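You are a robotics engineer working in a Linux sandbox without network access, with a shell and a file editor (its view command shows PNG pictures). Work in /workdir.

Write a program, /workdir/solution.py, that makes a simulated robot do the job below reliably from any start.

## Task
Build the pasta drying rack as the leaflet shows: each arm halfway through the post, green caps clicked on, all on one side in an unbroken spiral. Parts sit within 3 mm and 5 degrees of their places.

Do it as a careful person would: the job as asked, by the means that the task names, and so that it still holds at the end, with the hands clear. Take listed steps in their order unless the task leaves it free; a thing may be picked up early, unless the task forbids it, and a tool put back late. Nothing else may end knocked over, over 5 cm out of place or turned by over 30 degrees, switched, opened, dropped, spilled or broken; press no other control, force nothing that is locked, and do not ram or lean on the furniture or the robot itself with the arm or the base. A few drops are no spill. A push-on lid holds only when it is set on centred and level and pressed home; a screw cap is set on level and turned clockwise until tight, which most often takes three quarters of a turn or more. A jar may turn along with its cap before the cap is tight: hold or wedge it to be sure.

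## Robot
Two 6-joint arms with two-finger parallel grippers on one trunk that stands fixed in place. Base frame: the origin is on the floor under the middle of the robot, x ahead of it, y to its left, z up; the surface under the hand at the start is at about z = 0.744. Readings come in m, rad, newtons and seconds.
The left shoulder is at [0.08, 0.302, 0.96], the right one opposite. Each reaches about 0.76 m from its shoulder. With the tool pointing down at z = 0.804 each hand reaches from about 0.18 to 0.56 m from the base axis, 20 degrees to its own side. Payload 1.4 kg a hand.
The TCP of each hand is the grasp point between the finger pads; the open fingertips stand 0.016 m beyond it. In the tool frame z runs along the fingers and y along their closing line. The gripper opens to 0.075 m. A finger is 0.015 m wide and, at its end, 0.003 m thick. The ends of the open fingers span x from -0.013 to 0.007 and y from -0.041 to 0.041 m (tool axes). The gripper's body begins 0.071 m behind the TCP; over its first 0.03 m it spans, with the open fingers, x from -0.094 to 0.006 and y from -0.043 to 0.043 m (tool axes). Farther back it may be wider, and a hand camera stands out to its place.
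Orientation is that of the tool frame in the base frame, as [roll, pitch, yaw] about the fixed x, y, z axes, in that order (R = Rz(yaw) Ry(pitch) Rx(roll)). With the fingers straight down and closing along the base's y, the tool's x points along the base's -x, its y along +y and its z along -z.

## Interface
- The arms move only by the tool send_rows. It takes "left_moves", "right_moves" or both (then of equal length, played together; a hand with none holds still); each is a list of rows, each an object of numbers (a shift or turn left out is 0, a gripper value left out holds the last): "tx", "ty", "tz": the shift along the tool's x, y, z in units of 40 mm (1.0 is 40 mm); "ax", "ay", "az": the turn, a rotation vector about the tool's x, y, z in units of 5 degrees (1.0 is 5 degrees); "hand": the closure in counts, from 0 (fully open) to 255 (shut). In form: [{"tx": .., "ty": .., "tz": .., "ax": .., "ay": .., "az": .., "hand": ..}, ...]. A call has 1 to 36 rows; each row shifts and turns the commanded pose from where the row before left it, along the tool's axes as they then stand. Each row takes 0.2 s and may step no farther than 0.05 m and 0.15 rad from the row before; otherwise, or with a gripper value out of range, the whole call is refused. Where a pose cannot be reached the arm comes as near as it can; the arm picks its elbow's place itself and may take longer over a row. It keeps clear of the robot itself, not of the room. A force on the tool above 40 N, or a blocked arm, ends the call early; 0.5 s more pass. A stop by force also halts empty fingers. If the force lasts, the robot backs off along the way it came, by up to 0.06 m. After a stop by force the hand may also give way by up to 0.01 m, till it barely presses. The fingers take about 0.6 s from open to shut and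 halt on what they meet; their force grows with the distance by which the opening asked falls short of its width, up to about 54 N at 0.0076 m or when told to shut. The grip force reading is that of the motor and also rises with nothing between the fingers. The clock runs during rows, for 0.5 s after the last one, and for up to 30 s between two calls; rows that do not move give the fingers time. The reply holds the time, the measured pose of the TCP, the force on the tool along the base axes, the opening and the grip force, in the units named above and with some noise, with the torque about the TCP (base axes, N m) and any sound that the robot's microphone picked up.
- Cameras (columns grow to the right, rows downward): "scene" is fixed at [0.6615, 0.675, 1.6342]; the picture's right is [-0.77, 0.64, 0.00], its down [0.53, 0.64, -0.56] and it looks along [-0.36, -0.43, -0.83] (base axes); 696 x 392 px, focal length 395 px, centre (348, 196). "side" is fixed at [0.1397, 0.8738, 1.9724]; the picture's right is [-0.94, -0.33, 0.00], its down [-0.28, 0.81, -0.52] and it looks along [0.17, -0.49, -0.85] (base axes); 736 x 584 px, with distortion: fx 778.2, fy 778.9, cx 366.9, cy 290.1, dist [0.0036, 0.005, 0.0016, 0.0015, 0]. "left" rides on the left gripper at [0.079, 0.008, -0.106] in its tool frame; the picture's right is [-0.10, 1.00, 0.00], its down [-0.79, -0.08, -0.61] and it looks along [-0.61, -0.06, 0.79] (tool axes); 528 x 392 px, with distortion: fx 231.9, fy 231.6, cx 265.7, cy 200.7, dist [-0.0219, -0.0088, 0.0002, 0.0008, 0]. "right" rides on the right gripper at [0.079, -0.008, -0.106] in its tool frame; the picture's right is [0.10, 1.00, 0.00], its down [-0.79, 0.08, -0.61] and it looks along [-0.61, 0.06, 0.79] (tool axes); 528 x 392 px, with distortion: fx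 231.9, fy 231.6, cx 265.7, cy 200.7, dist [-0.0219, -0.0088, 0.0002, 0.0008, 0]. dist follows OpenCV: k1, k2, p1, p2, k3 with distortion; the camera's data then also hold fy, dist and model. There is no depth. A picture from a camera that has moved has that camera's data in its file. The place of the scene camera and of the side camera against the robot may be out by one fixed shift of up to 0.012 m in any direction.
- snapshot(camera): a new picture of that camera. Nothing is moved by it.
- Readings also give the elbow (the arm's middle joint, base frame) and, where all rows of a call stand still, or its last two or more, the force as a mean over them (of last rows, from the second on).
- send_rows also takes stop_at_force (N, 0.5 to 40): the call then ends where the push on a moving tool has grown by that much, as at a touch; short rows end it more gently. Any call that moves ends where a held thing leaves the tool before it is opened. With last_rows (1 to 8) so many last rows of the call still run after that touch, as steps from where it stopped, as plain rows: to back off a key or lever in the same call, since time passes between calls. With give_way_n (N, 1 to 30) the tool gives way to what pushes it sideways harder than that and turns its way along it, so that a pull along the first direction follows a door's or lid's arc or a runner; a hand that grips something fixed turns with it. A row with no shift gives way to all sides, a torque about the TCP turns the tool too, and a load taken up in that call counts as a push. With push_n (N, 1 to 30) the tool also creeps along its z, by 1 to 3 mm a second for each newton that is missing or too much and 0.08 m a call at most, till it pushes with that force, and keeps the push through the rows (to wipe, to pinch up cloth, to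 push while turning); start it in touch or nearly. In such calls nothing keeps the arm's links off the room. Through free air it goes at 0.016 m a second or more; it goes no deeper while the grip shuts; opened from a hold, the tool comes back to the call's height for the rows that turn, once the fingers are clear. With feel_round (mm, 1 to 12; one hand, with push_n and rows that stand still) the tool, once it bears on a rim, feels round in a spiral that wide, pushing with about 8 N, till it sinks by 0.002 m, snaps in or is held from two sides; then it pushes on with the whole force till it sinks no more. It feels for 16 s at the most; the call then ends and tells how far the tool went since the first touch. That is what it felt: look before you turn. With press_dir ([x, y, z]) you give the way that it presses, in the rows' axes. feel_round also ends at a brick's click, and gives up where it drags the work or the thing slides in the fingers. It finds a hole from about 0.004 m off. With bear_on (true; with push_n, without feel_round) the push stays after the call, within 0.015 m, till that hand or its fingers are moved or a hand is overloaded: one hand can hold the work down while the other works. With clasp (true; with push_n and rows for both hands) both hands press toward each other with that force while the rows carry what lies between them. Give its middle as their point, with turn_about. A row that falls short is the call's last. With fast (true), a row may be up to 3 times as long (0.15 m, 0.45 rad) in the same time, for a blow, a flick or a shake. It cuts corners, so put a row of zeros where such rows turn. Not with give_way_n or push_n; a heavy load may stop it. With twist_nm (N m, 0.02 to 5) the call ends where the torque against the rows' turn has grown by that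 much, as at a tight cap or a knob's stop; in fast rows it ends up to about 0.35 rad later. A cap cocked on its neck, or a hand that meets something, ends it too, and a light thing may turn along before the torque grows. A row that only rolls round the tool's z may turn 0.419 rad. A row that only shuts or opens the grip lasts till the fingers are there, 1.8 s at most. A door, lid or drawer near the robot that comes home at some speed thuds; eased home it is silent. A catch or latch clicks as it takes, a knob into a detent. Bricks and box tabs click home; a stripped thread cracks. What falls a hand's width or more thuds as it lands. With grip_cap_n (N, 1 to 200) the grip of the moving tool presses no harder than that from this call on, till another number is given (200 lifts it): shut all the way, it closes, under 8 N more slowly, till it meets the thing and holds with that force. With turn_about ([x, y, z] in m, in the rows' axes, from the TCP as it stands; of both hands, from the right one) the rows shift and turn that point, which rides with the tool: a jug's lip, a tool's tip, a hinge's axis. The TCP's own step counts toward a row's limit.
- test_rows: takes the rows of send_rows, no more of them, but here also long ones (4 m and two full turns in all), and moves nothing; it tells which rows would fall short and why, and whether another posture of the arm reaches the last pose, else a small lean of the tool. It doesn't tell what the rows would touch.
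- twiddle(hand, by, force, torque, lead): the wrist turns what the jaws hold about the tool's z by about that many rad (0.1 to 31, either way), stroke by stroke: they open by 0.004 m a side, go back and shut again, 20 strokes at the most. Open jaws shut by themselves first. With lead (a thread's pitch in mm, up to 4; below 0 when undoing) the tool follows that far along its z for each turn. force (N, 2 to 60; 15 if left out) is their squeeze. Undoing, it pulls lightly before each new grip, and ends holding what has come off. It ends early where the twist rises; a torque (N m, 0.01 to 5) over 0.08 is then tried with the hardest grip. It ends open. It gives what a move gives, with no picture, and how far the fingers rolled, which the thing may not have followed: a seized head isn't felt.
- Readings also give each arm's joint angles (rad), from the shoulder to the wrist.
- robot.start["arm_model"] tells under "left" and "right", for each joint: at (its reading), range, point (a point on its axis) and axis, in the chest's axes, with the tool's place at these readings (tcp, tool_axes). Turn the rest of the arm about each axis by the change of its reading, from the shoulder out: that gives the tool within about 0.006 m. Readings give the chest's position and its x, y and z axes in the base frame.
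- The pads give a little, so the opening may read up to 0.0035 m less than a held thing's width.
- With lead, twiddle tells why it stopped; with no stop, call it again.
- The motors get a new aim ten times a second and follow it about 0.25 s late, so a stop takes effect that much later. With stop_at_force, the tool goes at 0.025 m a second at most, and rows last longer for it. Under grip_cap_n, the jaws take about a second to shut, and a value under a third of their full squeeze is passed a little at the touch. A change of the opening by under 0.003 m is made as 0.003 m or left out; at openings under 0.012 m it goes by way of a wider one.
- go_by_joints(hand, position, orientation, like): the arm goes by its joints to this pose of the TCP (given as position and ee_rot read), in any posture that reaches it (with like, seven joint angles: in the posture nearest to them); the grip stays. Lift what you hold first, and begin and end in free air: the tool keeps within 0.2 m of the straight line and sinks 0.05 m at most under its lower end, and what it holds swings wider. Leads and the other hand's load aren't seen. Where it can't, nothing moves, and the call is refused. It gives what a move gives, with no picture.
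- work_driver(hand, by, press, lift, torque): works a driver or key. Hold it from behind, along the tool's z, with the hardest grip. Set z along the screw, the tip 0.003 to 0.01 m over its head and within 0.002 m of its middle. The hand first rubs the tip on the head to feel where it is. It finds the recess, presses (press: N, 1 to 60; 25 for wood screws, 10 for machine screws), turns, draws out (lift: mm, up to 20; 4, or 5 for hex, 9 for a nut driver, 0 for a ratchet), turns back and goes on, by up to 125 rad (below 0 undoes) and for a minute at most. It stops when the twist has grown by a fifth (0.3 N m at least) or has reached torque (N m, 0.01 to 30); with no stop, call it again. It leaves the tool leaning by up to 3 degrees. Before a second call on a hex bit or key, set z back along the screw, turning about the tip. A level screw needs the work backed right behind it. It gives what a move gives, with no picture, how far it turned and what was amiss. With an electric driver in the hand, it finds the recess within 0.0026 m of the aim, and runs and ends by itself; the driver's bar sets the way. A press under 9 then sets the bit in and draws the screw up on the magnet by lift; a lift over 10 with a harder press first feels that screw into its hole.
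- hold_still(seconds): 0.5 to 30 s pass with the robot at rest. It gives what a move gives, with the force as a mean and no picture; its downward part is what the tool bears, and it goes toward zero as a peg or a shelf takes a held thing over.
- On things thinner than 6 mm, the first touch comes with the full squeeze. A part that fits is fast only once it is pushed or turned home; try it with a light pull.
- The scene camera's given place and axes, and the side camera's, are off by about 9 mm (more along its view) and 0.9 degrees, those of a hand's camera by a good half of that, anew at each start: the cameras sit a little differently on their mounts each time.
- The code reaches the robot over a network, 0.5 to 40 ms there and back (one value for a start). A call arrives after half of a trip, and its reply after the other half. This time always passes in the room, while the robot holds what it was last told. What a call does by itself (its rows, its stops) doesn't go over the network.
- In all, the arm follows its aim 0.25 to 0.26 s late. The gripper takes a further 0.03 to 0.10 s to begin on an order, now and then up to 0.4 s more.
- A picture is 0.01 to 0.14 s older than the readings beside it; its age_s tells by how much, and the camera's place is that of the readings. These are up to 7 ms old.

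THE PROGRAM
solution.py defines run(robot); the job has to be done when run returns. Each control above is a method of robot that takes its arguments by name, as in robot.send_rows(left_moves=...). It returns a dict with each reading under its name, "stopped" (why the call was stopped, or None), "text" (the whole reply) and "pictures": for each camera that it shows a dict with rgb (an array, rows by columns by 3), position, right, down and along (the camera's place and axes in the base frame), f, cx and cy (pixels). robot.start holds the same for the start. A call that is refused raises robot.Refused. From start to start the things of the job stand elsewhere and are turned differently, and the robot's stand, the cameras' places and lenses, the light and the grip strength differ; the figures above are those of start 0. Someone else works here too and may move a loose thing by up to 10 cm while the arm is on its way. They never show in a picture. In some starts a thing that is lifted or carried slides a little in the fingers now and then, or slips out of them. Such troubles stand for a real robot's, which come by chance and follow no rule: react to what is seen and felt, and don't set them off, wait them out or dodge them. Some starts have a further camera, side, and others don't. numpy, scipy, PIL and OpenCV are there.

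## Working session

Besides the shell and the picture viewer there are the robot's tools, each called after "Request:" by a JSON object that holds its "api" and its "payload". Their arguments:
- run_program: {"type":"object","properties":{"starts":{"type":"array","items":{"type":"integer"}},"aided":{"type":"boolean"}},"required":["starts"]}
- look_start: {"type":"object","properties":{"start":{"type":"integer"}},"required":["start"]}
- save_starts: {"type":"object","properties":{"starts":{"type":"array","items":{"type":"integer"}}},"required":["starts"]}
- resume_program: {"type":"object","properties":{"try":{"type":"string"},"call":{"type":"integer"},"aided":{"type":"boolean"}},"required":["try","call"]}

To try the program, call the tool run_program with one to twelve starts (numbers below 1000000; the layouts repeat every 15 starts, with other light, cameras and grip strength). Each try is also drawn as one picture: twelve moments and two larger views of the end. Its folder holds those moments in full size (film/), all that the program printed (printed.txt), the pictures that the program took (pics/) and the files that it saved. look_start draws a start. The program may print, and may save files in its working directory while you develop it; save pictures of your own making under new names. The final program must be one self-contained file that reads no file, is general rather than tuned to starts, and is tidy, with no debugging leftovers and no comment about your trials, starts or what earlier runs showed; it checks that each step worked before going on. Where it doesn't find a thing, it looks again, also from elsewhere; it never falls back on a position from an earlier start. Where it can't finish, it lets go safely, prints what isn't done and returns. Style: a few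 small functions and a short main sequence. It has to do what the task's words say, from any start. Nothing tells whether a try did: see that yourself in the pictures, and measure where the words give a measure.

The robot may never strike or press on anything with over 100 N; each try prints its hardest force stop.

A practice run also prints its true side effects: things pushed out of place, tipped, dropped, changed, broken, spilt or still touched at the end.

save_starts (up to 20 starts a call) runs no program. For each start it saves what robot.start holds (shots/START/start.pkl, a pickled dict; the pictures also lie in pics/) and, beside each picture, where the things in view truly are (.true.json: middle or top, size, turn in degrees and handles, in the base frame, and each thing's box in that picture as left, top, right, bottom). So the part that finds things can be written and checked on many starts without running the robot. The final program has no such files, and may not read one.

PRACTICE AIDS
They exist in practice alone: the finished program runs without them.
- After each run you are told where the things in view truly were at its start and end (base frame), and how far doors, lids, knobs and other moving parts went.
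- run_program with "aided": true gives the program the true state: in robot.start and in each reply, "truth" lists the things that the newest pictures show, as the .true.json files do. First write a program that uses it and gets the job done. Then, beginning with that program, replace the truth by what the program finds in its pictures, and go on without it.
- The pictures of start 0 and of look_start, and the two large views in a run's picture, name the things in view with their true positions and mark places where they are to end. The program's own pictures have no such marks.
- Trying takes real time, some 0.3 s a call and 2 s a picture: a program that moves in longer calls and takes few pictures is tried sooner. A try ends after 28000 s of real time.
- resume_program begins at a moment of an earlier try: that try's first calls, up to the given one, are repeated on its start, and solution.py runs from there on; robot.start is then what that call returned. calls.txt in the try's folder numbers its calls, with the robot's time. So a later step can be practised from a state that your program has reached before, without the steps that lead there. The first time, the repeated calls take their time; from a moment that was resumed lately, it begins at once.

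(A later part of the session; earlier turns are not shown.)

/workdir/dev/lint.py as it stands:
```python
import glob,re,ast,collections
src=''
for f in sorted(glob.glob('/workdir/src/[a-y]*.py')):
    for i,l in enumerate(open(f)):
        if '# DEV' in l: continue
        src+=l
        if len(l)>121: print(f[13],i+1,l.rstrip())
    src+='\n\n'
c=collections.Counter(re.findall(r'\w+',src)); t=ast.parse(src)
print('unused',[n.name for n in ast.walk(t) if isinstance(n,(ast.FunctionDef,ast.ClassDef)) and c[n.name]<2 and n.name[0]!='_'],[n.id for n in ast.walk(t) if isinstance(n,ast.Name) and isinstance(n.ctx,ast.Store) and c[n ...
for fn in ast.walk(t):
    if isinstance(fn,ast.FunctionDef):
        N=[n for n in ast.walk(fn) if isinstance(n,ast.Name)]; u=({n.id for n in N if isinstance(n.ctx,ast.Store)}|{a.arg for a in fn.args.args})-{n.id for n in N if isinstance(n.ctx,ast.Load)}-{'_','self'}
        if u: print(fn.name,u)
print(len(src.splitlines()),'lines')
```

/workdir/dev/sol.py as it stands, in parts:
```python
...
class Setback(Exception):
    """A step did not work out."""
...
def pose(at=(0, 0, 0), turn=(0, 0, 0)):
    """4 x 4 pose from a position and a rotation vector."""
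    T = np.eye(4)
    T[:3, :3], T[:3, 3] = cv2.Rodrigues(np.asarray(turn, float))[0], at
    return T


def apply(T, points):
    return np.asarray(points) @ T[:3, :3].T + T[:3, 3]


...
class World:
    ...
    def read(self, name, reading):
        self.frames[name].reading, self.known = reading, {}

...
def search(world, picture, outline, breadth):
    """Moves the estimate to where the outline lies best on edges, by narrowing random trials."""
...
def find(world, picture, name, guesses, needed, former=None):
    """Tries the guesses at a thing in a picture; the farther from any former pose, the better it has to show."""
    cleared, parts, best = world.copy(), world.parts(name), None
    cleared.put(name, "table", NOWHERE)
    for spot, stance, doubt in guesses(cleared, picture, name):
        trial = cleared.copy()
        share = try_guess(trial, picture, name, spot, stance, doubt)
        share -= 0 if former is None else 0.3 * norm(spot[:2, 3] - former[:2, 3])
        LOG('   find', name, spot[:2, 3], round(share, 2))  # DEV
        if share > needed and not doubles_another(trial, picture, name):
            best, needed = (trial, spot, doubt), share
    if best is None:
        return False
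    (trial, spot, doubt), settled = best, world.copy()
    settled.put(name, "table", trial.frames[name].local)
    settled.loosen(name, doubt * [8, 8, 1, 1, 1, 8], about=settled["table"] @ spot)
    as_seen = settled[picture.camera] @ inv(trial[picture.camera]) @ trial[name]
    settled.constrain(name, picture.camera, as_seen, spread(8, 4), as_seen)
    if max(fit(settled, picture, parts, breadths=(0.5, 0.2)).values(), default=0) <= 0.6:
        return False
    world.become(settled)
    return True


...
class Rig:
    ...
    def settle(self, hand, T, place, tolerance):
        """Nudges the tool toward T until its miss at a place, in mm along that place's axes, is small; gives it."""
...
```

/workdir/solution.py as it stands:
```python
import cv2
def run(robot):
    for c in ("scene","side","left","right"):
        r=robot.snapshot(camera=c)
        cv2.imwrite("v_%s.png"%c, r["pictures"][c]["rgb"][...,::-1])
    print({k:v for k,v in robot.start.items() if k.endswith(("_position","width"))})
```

View /workdir/tmp/a.png

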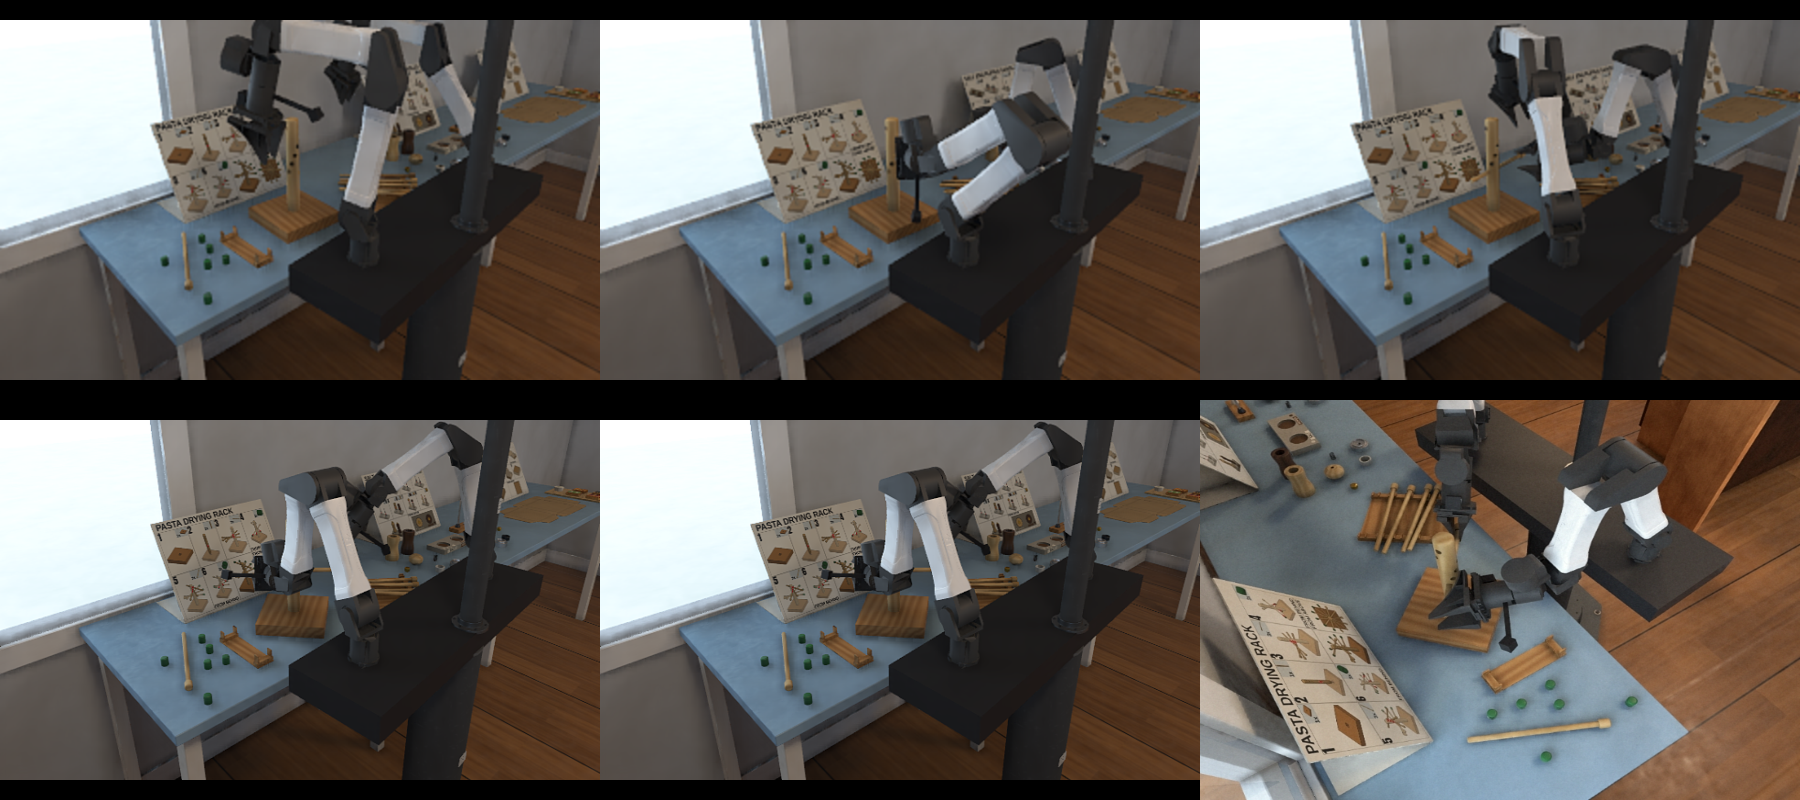

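```bash
cd /workdir && python3 - <<'E'
import cv2,numpy as np,glob
d='runs/049_start105000/'
fs=sorted(glob.glob(d+'film/*'))[1:7]
im=[cv2.resize(cv2.imread(f),(780,520))[20:420,160:680] for f in fs]
cv2.imwrite('tmp/a.png',np.vstack([np.hstack(im[:3]),np.hstack(im[3:])]))
E
sed -n 262,292p runs/046_start105000/calls.txt | awk '{printf "%s:%s%s ",$1,substr($4,1,2),int($2)}'; sed -n '/def settle/,/def picture/p' src/g_rig.py | head -70
```

```text
262:sn369 263:se373 264:se375 265:se378 266:se387 267:se388 268:ho389 269:sn389 270:se391 271:ho392 272:sn392 273:se394 274:se395 275:se395 276:se396 277:se397 278:se398 279:se398 280:se399 281:se400 282:se401 283:se402 284:se403 285:se404 286:go407 287:se414 288:se416 289:ho417 290:sn417 291:se418 292:se422     def settle(self, hand, T, place, tolerance):
        """Nudges the tool toward T until its miss at a place, in mm along that place's axes, is small; gives it."""
        for attempt in range(10):
            miss = offset(place, self.world[hand] @ inv(T) @ place)[:3] / MM
            LOG('   settle', hand, miss)  # DEV
            if norm(miss / tolerance) < 1 + attempt / 8:
                break
            self.glide(hand, T)
        return norm(miss)

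    def grip(self, hand, width):
        """Opens or shuts the fingers; gives the opening that they come to."""
        closure = {"hand": float(np.clip(255 * (1 - width / 0.075), 0, 255))}
        self.limbs[hand].shut = width == 0
        self.send({hand: [closure, closure]})
        return self.limbs[hand].width

    def picture(self, camera):
```

View /workdir/tmp/a.png

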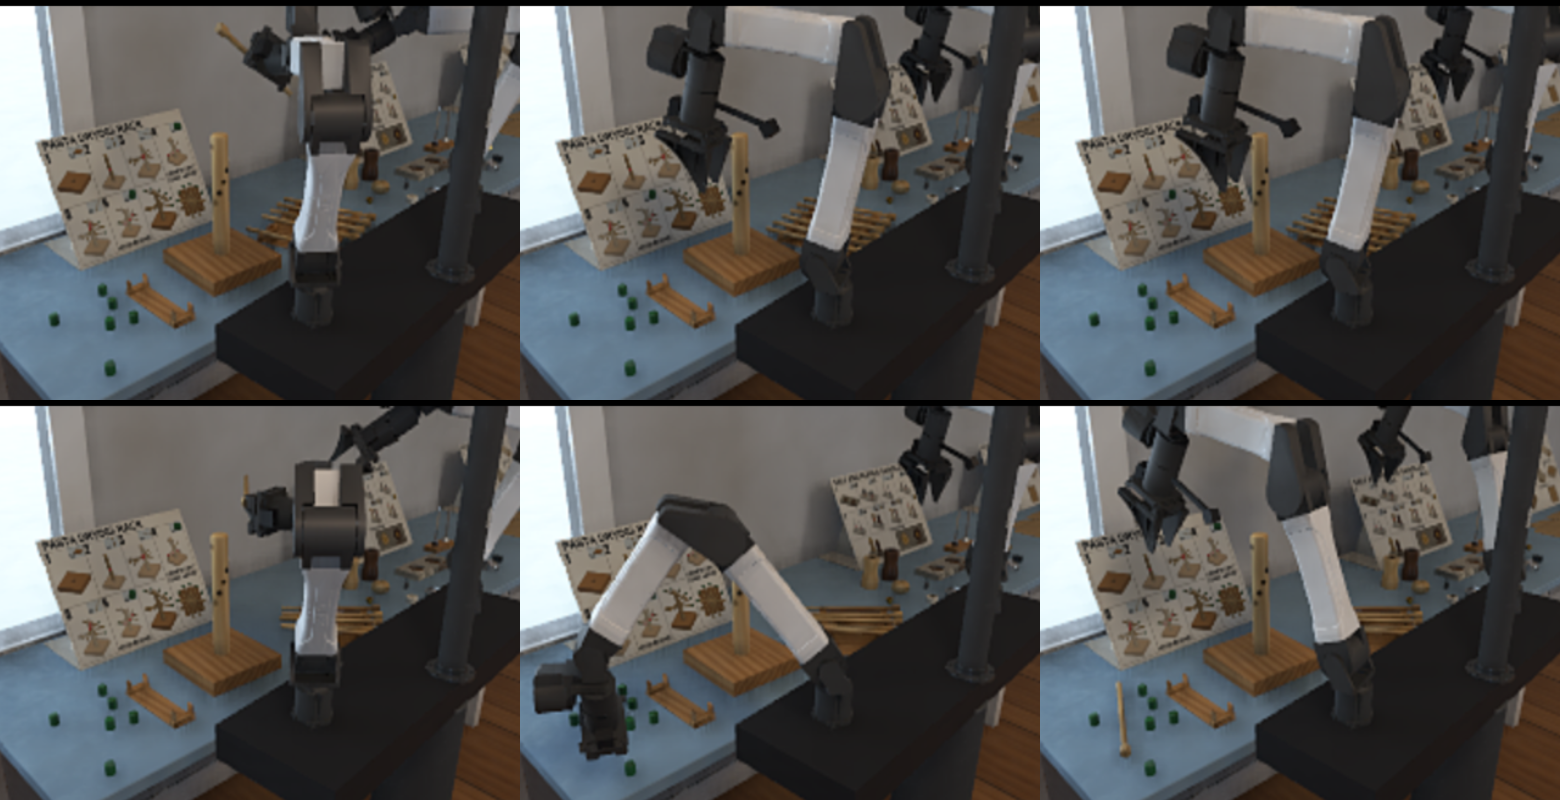

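Request:
{"api": "resume_program", "payload": {"try": "046_start105000", "call": 275}}

```text
start 105000: the program ran to its end; ended at 396 s after 4 calls; force stops 0; side effects: rack arm rest is still touched; picture: runs/050_start105000/film.png
truly, at the start (base frame, m): drying rack base middle [0.411, 0.176, 0.761], turned -17.0 degrees; drying rack post middle [0.414, 0.342, 0.776], turned -95.0 degrees; drying rack arm middle [0.377, -0.06, 0.763], turned -76.0 degrees; drying rack arm middle [0.388, -0.104, 0.763], turned -76.0 degrees; drying rack arm middle [0.398, -0.147, 0.763], turned -76.0 degrees; drying rack arm middle [0.409, -0.192, 0.763], turned -76.0 degrees; drying rack arm middle [0.419, -0.235, 0.763], turned -76.0 degrees; drying rack arm middle [0.43, -0.278, 0.763], turned -76.0 degrees; arm end cap middle [0.418, 0.414, 0.754], turned -100.0 degrees; arm end cap middle [0.322, 0.543, 0.754], turned -92.0 degrees; arm end cap middle [0.532, 0.529, 0.754], turned 78.0 degrees; arm end cap middle [0.436, 0.46, 0.754], turned -40.0 degrees; arm end cap middle [0.492, 0.413, 0.754], turned -110.0 degrees; arm end cap middle [0.568, 0.252, 0.754], turned 35.0 degrees; dowel rest middle [0.407, -0.168, 0.753], turned -76.0 degrees; post rest middle [0.424, 0.341, 0.76], turned -95.0 degrees
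truly, at the end (base frame, m): drying rack base middle [0.446, 0.129, 0.761], turned -8.0 degrees; drying rack post middle [0.446, 0.129, 0.9], turned -98.0 degrees; drying rack arm middle [0.377, -0.06, 0.763], turned -76.0 degrees; drying rack arm middle [0.391, -0.103, 0.763], turned -76.0 degrees; drying rack arm middle [0.398, -0.147, 0.763], turned -76.0 degrees; drying rack arm middle [0.409, -0.191, 0.763], turned -76.0 degrees; drying rack arm middle [0.419, -0.234, 0.763], turned -76.0 degrees; drying rack arm middle [0.43, -0.278, 0.763], turned -76.0 degrees; arm end cap middle [0.418, 0.414, 0.754], turned -100.0 degrees; arm end cap middle [0.322, 0.543, 0.754], turned -92.0 degrees; arm end cap middle [0.532, 0.529, 0.754], turned 78.0 degrees; arm end cap middle [0.436, 0.46, 0.754], turned -40.0 degrees; arm end cap middle [0.492, 0.413, 0.754], turned -110.0 degrees; arm end cap middle [0.552, 0.396, 0.754], turned 54.0 degrees; dowel rest middle [0.407, -0.168, 0.753], turned -76.0 degrees; brass grinder nut middle [0.388, -0.425, 0.752], turned -95.0 degrees
{'left_position': [0.2908, -0.0822, 0.7752], 'left_grip_width': 0.0437, 'right_position': [0.2656, -0.3795, 1.0611], 'right_grip_width': 0.0441}
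```

Request:
{"api": "resume_program", "payload": {"try": "046_start105000", "call": 283}}

```text
start 105000: the program ran to its end; ended at 402 s after 4 calls; force stops 0; side effects: rack arm rest is still touched; picture: runs/051_start105000/film.png
truly, at the start (base frame, m): drying rack base middle [0.411, 0.176, 0.761], turned -17.0 degrees; drying rack post middle [0.414, 0.342, 0.776], turned -95.0 degrees; drying rack arm middle [0.377, -0.06, 0.763], turned -76.0 degrees; drying rack arm middle [0.388, -0.104, 0.763], turned -76.0 degrees; drying rack arm middle [0.398, -0.147, 0.763], turned -76.0 degrees; drying rack arm middle [0.409, -0.192, 0.763], turned -76.0 degrees; drying rack arm middle [0.419, -0.235, 0.763], turned -76.0 degrees; drying rack arm middle [0.43, -0.278, 0.763], turned -76.0 degrees; arm end cap middle [0.418, 0.414, 0.754], turned -100.0 degrees; arm end cap middle [0.322, 0.543, 0.754], turned -92.0 degrees; arm end cap middle [0.532, 0.529, 0.754], turned 78.0 degrees; arm end cap middle [0.436, 0.46, 0.754], turned -40.0 degrees; arm end cap middle [0.492, 0.413, 0.754], turned -110.0 degrees; arm end cap middle [0.568, 0.252, 0.754], turned 35.0 degrees; dowel rest middle [0.407, -0.168, 0.753], turned -76.0 degrees; post rest middle [0.424, 0.341, 0.76], turned -95.0 degrees
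truly, at the end (base frame, m): drying rack base middle [0.446, 0.129, 0.761], turned -8.0 degrees; drying rack post middle [0.446, 0.129, 0.9], turned -98.0 degrees; drying rack arm middle [0.377, -0.06, 0.763], turned -76.0 degrees; drying rack arm middle [0.391, -0.103, 0.763], turned -76.0 degrees; drying rack arm middle [0.398, -0.147, 0.763], turned -76.0 degrees; drying rack arm middle [0.409, -0.192, 0.763], turned -76.0 degrees; drying rack arm middle [0.419, -0.234, 0.763], turned -76.0 degrees; drying rack arm middle [0.43, -0.278, 0.763], turned -76.0 degrees; arm end cap middle [0.418, 0.414, 0.754], turned -100.0 degrees; arm end cap middle [0.322, 0.543, 0.754], turned -92.0 degrees; arm end cap middle [0.532, 0.529, 0.754], turned 78.0 degrees; arm end cap middle [0.436, 0.46, 0.754], turned -40.0 degrees; arm end cap middle [0.492, 0.413, 0.754], turned -110.0 degrees; arm end cap middle [0.552, 0.396, 0.754], turned 54.0 degrees; dowel rest middle [0.407, -0.168, 0.753], turned -76.0 degrees; brass grinder nut middle [0.388, -0.425, 0.752], turned -95.0 degrees
{'left_position': [0.2905, -0.0831, 0.7752], 'left_grip_width': 0.0437, 'right_position': [0.2656, -0.3795, 1.0611], 'right_grip_width': 0.0441}
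```

```bash
cd /workdir && sed -n '/    def send/,/def settle/p' src/g_rig.py; sed -n '/^class Limb/,$p' src/d_armmodel.py; python3 - <<'E'
import cv2,numpy as np,glob
rows=[np.hstack([cv2.resize(cv2.imread(f'runs/{r}_start105000/v_{c}.png'),(560,420)) for c in('side','left','right')]) for r in('050','051')]
cv2.imwrite('tmp/a.png',np.vstack(rows))
E
```

```text
    def send(self, rows):
        """Plays the rows of one hand or both."""
        try:
            self.take_in(self.robot.send_rows(**{hand + "_moves": rows[hand] for hand in rows}))
        except self.robot.Refused as refusal:
            for hand in rows:
                self.limbs[hand].aim_known = False
            raise Setback(refusal) from refusal
        for hand in rows:
            self.limbs[hand].aim_known &= not self.reply["stopped"] and "out of reach" not in self.reply["text"]
        for hand, limb in self.limbs.items():
            if (name := self.held(hand)) and limb.width < EMPTY:
                self.release(name)
                limb.aim_known = False
                self.lose(name)
                raise Setback(f"{name} slipped out of the {hand} hand")
        if self.reply["stopped"]:
            raise Setback("an arm was stopped on its way")

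    def release(self, name):
        """Takes in that a thing is left to its seat or to the table."""
        seat = self.world.frames[name].seat
        self.world.attach(name, seat[0] if seat else "table")
        self.world.unsettle([name], 1.5)

    def lose(self, name):
        """Takes in that a thing may have fallen, unless it has a seat."""
        self.doubtful.add(name)
        if not self.world.frames[name].seat:
            self.fallen.add(name)
            self.world.put(name, "table", NOWHERE)

    def drive(self, aims):
        """Sends the motors of one arm or both through these sets of angles."""
        rows = {}
        for hand, angles in aims.items():
            tools = [self.limbs[hand].aim] + [link_poses(FOOT[hand], q)[-1] for q in angles]
            rows[hand], self.limbs[hand].aim = sum(map(rows_between, tools, tools[1:]), []), tools[-1]
        count = max(map(len, rows.values()))
        for first in range(0, count, 36):
            self.send({hand: (rows[hand] + [{}] * count)[first:min(first + 36, count)] for hand in rows})

    def follow(self, paths, pushes):
        """Drives along paths of joint angles; a hand with a push bears on something."""
        for hand in paths:
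            if not self.limbs[hand].aim_known:
                self.reset_aim(hand)
        self.drive({hand: self.limbs[hand].aims(path, pushes.get(hand)) for hand, path in paths.items()})
        for hand in paths:
            limb = self.limbs[hand]
            if limb.lag() > (0.07 if pushes.get(hand) else 0.025):
                limb.aim_known = False
                raise Setback(f"the {hand} arm did not get where it was sent")
            if not pushes.get(hand):
                limb.learn_drift()

    def space(self, hand, **options):
        return Space(self.limbs[hand], self.terrain, **options)

    def travel(self, hand, T):
        """Brings the tool to a pose by a way that keeps clear of everything."""
        limb = self.limbs[hand]
        route, limb.refuge = self.space(hand).route(limb.angles(T)), None
        limb.aim_known &= span(limb.q, limb.wanted) < 0.01
        if span(route[0], route[-1]) > 0.008:
            rows = [paced(hand, np.linspace(a, b, 20), 0.21) for a, b in zip(route, route[1:])]
            self.follow({hand: np.vstack(rows)}, {})
        limb.refuge = T

    def glide(self, hand, *poses, speed=0.08, push=None):
        """Moves the tool through these poses on straight lines."""
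        self.follow({hand: paced(hand, self.limbs[hand].line(poses), speed)}, {hand: push})

    def settle(self, hand, T, place, tolerance):
class Limb:
    """One robot arm in the world: its motors' angles, bent by sag, backlash and the estimated errors."""

    def __init__(self, world, hand, reading, camera_pose):
        self.world, self.hand, self.aim, self.aim_known = world, hand, reading, False
        self.q, self.slack, self.width = joints(FOOT[hand], reading), 0.0, 0.075
        self.wanted, self.lead, self.trim = self.q, np.zeros(6), np.zeros(6)
        self.push, self.refuge, self.shut, self.sighted = TOUCHING, None, False, False
        self.mount = inv(reading) @ camera_pose
        self.links = [f"{hand} link {i}" for i in range(6)]
        world.put(hand + " foot", None, FOOT[hand], spread((8, 8, 5), (0.4, 1.4, 0.3)))
        for i, parent in enumerate([hand + " foot"] + self.links[:-1]):
            world.put(self.links[i], parent, pose(), spread(0, JOINT_AXIS[i] * JOINT_DOUBT[i]), LINKS[i])
        world.put(hand, self.links[-1], TCP, shape=PALM)
        world.put(hand + " camera", hand, self.mount, spread((4, 4, 8), 0.4), CAMERA)
        for side, shape in FINGERS.items():
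            world.put(f"{hand} finger {side}", hand, pose(), shape=shape)
        self.follow(reading)
        world.constrain(hand, None, reading, spread(6, 5), reading)

    def follow(self, reading):
        """Takes in a new reading of the tool's pose; the farther the arm went, the less its fine error holds."""
        q = joints(FOOT[self.hand], reading)
        self.slack = np.clip(self.slack - 0.5 * (q[0] - self.q[0]), -BACKLASH, BACKLASH)
        for name, at, axis, angle in zip(self.links, JOINT_AT, JOINT_AXIS, q + sag(q) + self.slack * np.eye(6)[0]):
            self.world.read(name, pose(at, axis * angle))
        open_fingers(self.world, self.hand, self.width)
        moved = min(np.abs(q - self.q).max() / (8 * DEG), 1)
        if moved == 1:
            self.world.put(self.hand, self.links[-1], TCP)
        self.world.loosen(self.hand, spread(0.3, 0.08) * np.sqrt(moved))
        self.world.loosen(self.hand, spread(0, 0.06 * Z) * moved**0.25, about=FOOT[self.hand])
        self.q = q

    def sight(self, picture):
        """Takes in the pose that comes with a picture; the first good view of the fingers places the camera."""
        self.follow(picture.given_pose @ inv(self.mount))
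        if not self.sighted and self.width > 0.07:
            shares = fit(self.world, picture, [f"{self.hand} finger {side}" for side in FINGERS], needed=0.75)
            self.sighted = min(shares.values(), default=0) >= 0.75

    def offsets(self):
        return np.array([cv2.Rodrigues(self.world.frames[name].local[:3, :3])[0][:, 0] @ axis
                         for name, axis in zip(self.links, JOINT_AXIS)])

    def angles(self, T):
        """The motors' angles that truly bring the tool to this pose."""
        q = joints(self.world[self.hand + " foot"], T @ inv(self.world.frames[self.hand].local) @ TCP)
        return q - self.offsets() - sag(q)

    def poses(self, q):
        """The true poses of links and tool at these angles of the motors."""
        return link_poses(self.world[self.hand + " foot"], q + self.offsets() + sag(q))

    def nearest(self, T):
        """Angles within the joints' range that bring the tool to a pose, or nearly."""
        q = self.angles(T)
        if leeway(q) > 0:
            return q
        best = least_squares(lambda q: offset(T, self.poses(q)[-1]) / spread(12, 6),
                             np.clip(q, JOINT_MIN + 0.01, JOINT_MAX - 0.01), bounds=(JOINT_MIN, JOINT_MAX), max_nfev=30)
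        if norm(best.fun) > 1:
            raise Setback(f"the {self.hand} arm cannot reach that far")
        return best.x

    def strain(self, q, point, force):
        """How far the soft joints must aim beyond q to bear the load and exert a force at a point (tool axes)."""
        poses, to_tool = self.poses(q), inv(self.world[self.hand])
        loads = [(apply(to_tool @ T, shape.centre), shape.weight * Z)
                 for shape, T in self.world.bodies(self.hand).values() if shape.weight]
        return sum(torques(poses, *load) for load in [*loads, (point, poses[-1][:3, :3] @ force)]) / STIFFNESS

    def aims(self, path, push=None):
        """Where the motors must aim to pass these angles in spite of friction, load and drift.

        A push is a point and a force, which then ride with the tool."""
        to_tool, aims = inv(self.world[self.hand]), []
        point, force = push or TOUCHING
        point, force = apply(to_tool, point) if force.any() else self.push[0], to_tool[:3, :3] @ force
        ramp = int(norm(force - self.push[1]) / 3) + 1
        for i in range(max(len(path), ramp)):
            before, self.wanted = self.wanted if i else self.q, path[min(i, len(path) - 1)]
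            self.lead = np.clip(self.lead + self.wanted - before, -STICTION, STICTION)
            pushed = force + (self.push[1] - force) * max(0, 1 - (i + 1) / ramp)
            aims.append(self.wanted + self.lead + self.trim + self.strain(self.wanted, point, pushed))
        self.push = point, force
        return np.clip(aims, JOINT_MIN - 0.02, JOINT_MAX + 0.02)

    def line(self, poses):
        """Joint angles along straight lines from where the tool is through these poses."""
        poses = [self.world[self.hand], *poses]
        path = np.array([self.nearest(between(A, B, share))
                         for A, B in zip(poses, poses[1:]) for share in np.linspace(0, 1, 12)])
        return path + self.q - path[0]

    def lag(self):
        """Roughly how far the hand is from where it was last sent."""
        miss = offset(self.poses(self.q)[-1], self.poses(self.wanted)[-1]) * np.repeat([1, 0.2], 3)
        return min(norm(miss), span(self.q, self.wanted))

    def learn_drift(self):
        self.trim = np.clip(self.trim + 0.5 * np.clip(self.wanted - self.q, -0.6 * DEG, 0.6 * DEG), -DEG, DEG)


def open_fingers(world, hand, width):
    for side in FINGERS:
        world.read(f"{hand} finger {side}", pose(side * width / 2 * Y))
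```

View /workdir/tmp/a.png

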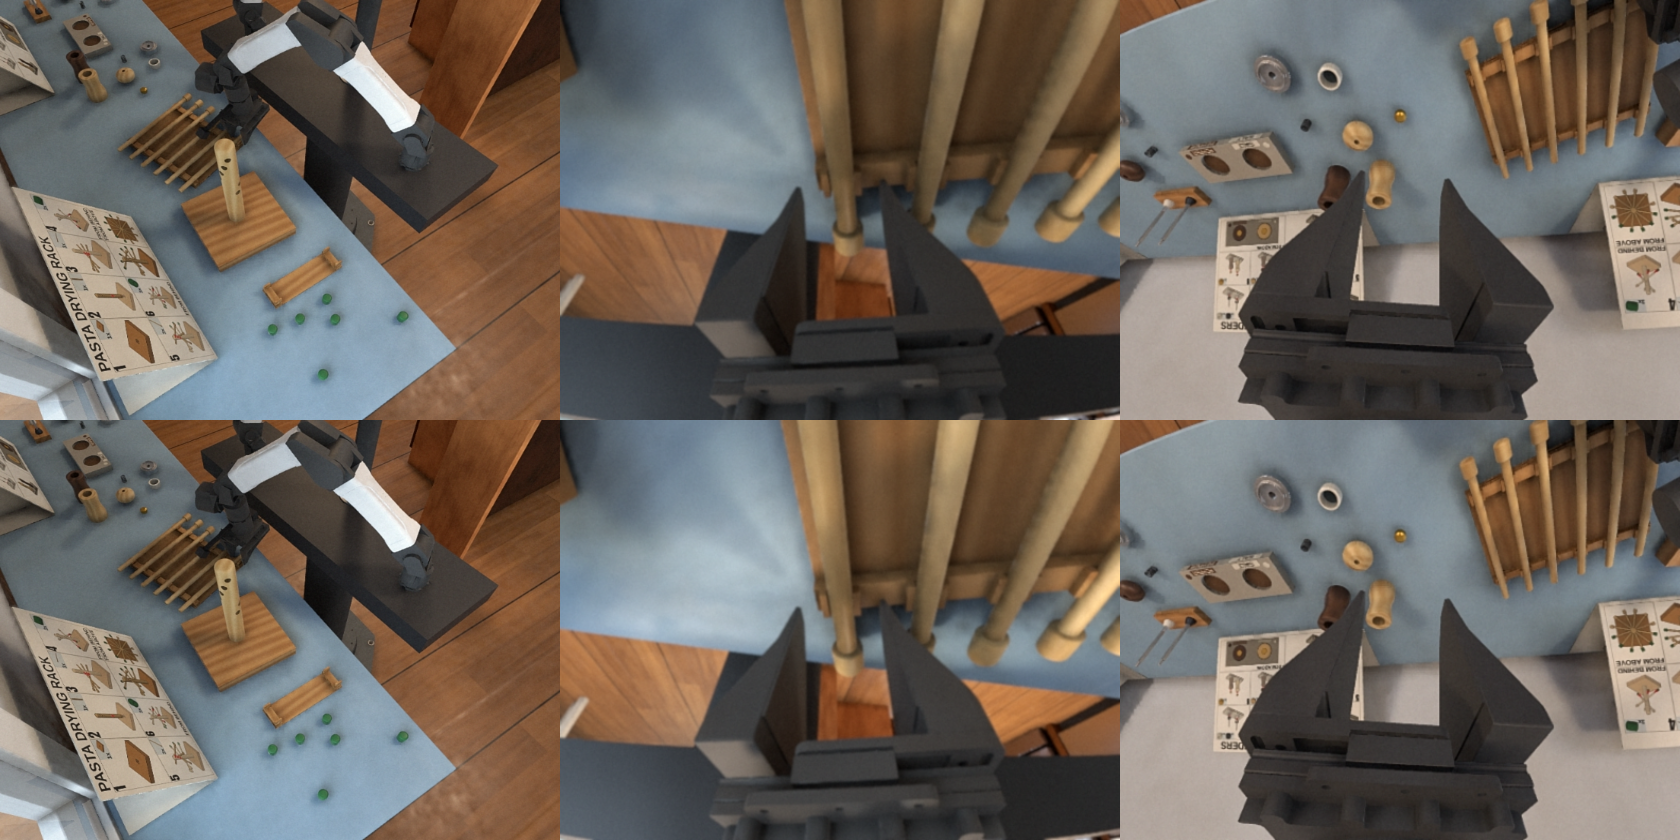

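```bash
cd /workdir && python3 - <<'E'
import glob,re,numpy as np
M=[]
for f in sorted(glob.glob('runs/0[34]*/out.txt')):
    L=open(f).read().split('\n')
    for i,l in enumerate(L[:-3]):
        if l.startswith('   settle'):
            nxt=[x for x in L[i+1:i+4]]
            if any(x.startswith('   settle') for x in nxt[:2]): continue
            h=l.split()[1][0]
            prev=[x for x in L[max(0,i-4):i] if f'send {h} ' in x]
            g=[x for x in nxt[:2] if f'send {h} n2' in x]
            if g and prev:
                w0=float(re.search(r' w ([\d.]+)',prev[-1]).group(1)); w1=float(re.search(r' w ([\d.]+)',g[-1]).group(1))
                if w0>0.04 and w1<w0-0.005:
                    v=np.array(re.search(r'\[(.*)\]',l).group(1).split(),float); M.append((np.linalg.norm(v),f[5:22],i,v.tolist(),w1))
M.sort(reverse=True); print(len(M))
for m in M[:14]: print(round(m[0],1),*m[1:])
E
grep -n "def raised\|def backed" -A3 src/*.py; grep -n "ARM_REST\|arm rest" src/*.py | cut -c1-170
```

```text
1596
4.7 039_start905/out. 280 [-4.1, -0.4, -2.3] 0.0189
3.6 030_start703/out. 110 [-3.5, 0.2, -0.8] 0.0189
3.1 039_start905/out. 435 [0.6, -3.0, -0.7] 0.0187
2.9 038_start903/out. 111 [-2.8, 0.2, -0.9] 0.0188
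2.9 030_start628/out. 104 [-2.9, -0.3, -0.4] 0.0187
2.9 031_start838/out. 100 [-2.1, -0.0, -2.0] 0.0189
2.7 031_start820/out. 953 [-0.0, -0.3, -2.7] 0.0185
2.7 031_start815/out. 85 [-2.7, -0.2, 0.0] 0.0186
2.7 031_start816/out. 81 [-2.6, -0.1, -0.6] 0.0189
2.7 030_start628/out. 435 [-2.6, 0.6, -0.1] 0.0187
2.7 031_start818/out. 120 [-2.6, -0.0, -0.6] 0.019
2.6 044_start1101/out 1281 [-2.5, -0.7, 0.3] 0.0189
2.6 043_start1109/out 119 [-2.4, -0.1, -0.9] 0.0183
2.5 038_start908/out. 321 [0.0, 0.4, -2.5] 0.0188
src/a_geometry.py:67:def backed(T, distance=0.05):
src/a_geometry.py-68-    return T @ pose(-distance * Z)
src/a_geometry.py-69-
src/a_geometry.py-70-
src/a_geometry.py:71:def raised(T, height=0.05):
src/a_geometry.py-72-    return pose(height * Z) @ T
src/a_geometry.py-73-
src/a_geometry.py-74-
src/b_shapes.py:117:POST_REST, ARM_REST = cradle(90, 27, 33), cradle(95, 126, 20)
src/g_rig.py:57:        for name, shape in {"base": BASE, "post": POST, "post rest": POST_REST, "arm rest": ARM_REST,
src/g_rig.py:62:            self.world.put(name, "arm rest", place, PLAY_ON_REST, ARM)
src/g_rig.py:63:            self.world.seat(name, "arm rest", place, PLAY_ON_REST)
src/h_survey.py:3:AS_LAID_OUT = {"arm rest": functools.partial(level_guesses, all_round(pose(), 2)),
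src/h_survey.py:50:            if rig.world.frames[name].parent in ("table", "arm rest") and rig.world.parts(name)}
src/h_survey.py:97:        if name not in world.on("arm rest") + missing(world, CAPS)[1:]:
src/k_arms.py:244:                   key=lambda arm: (arm in world.on("arm rest"), norm(world[arm][:2, 3] - rig.spot)))
src/m_main.py:7:    examine_ends(rig, "arm rest")
```

```bash
cd /workdir && dev/e <<'E'
sub('i','''    rig.settle(hand, world[name] @ grasp, world[name] @ grasp, (2, 1, 1.5))
''','''    if rig.settle(hand, world[name] @ grasp, world[name] @ grasp, (2, 1, 1.5)) > 5.5:
        rig.doubtful.add(name)
        raise Setback(f"something keeps the {hand} fingers from {name}")
''')
E
cat > dev/cfg.py <<'E'
LAST=5
def setup(G,rig,spy,S):
    import numpy as np
    e0,t0=G['examine_ends'],G['try_guess']
    def ex(rig,name):
        w=rig.world; pose,apply,inv,X,Y,Z=(G[k] for k in'pose apply inv X Y Z'.split())
        rod='post' if name=='post' else 'arm 2'
        print('ENDS before',name,np.sign(w[rod][0,2]))
        if S%4<3:
            L=w.frames[name].local; spot=pose(apply(L,w.frames[name].shape.centre)*(X+Y)); w.put(name,'table',spot@pose(turn=np.pi*Z)@inv(spot)@L); print('ENDS INJECT flip',name)
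        skip=[2*len(rig.casts)*(S%2)]
        def tg(*a):
            skip[0]-=1
            return 0 if skip[0]>=0 else t0(*a)
        G['try_guess']=tg
        try: e0(rig,name)
        finally: G['try_guess']=t0
        print('ENDS after',name,np.sign(w[rod][0,2]))
    G['examine_ends']=ex
E
cp dev/cfg.py dev/cfg_flip.py; python3 dev/lint.py; tail -2 solution.py
```

```text
unused ['run'] []
2763 lines
import sys; sys.path.insert(0, '/workdir/dev')
import harness; harness.install(globals())
```

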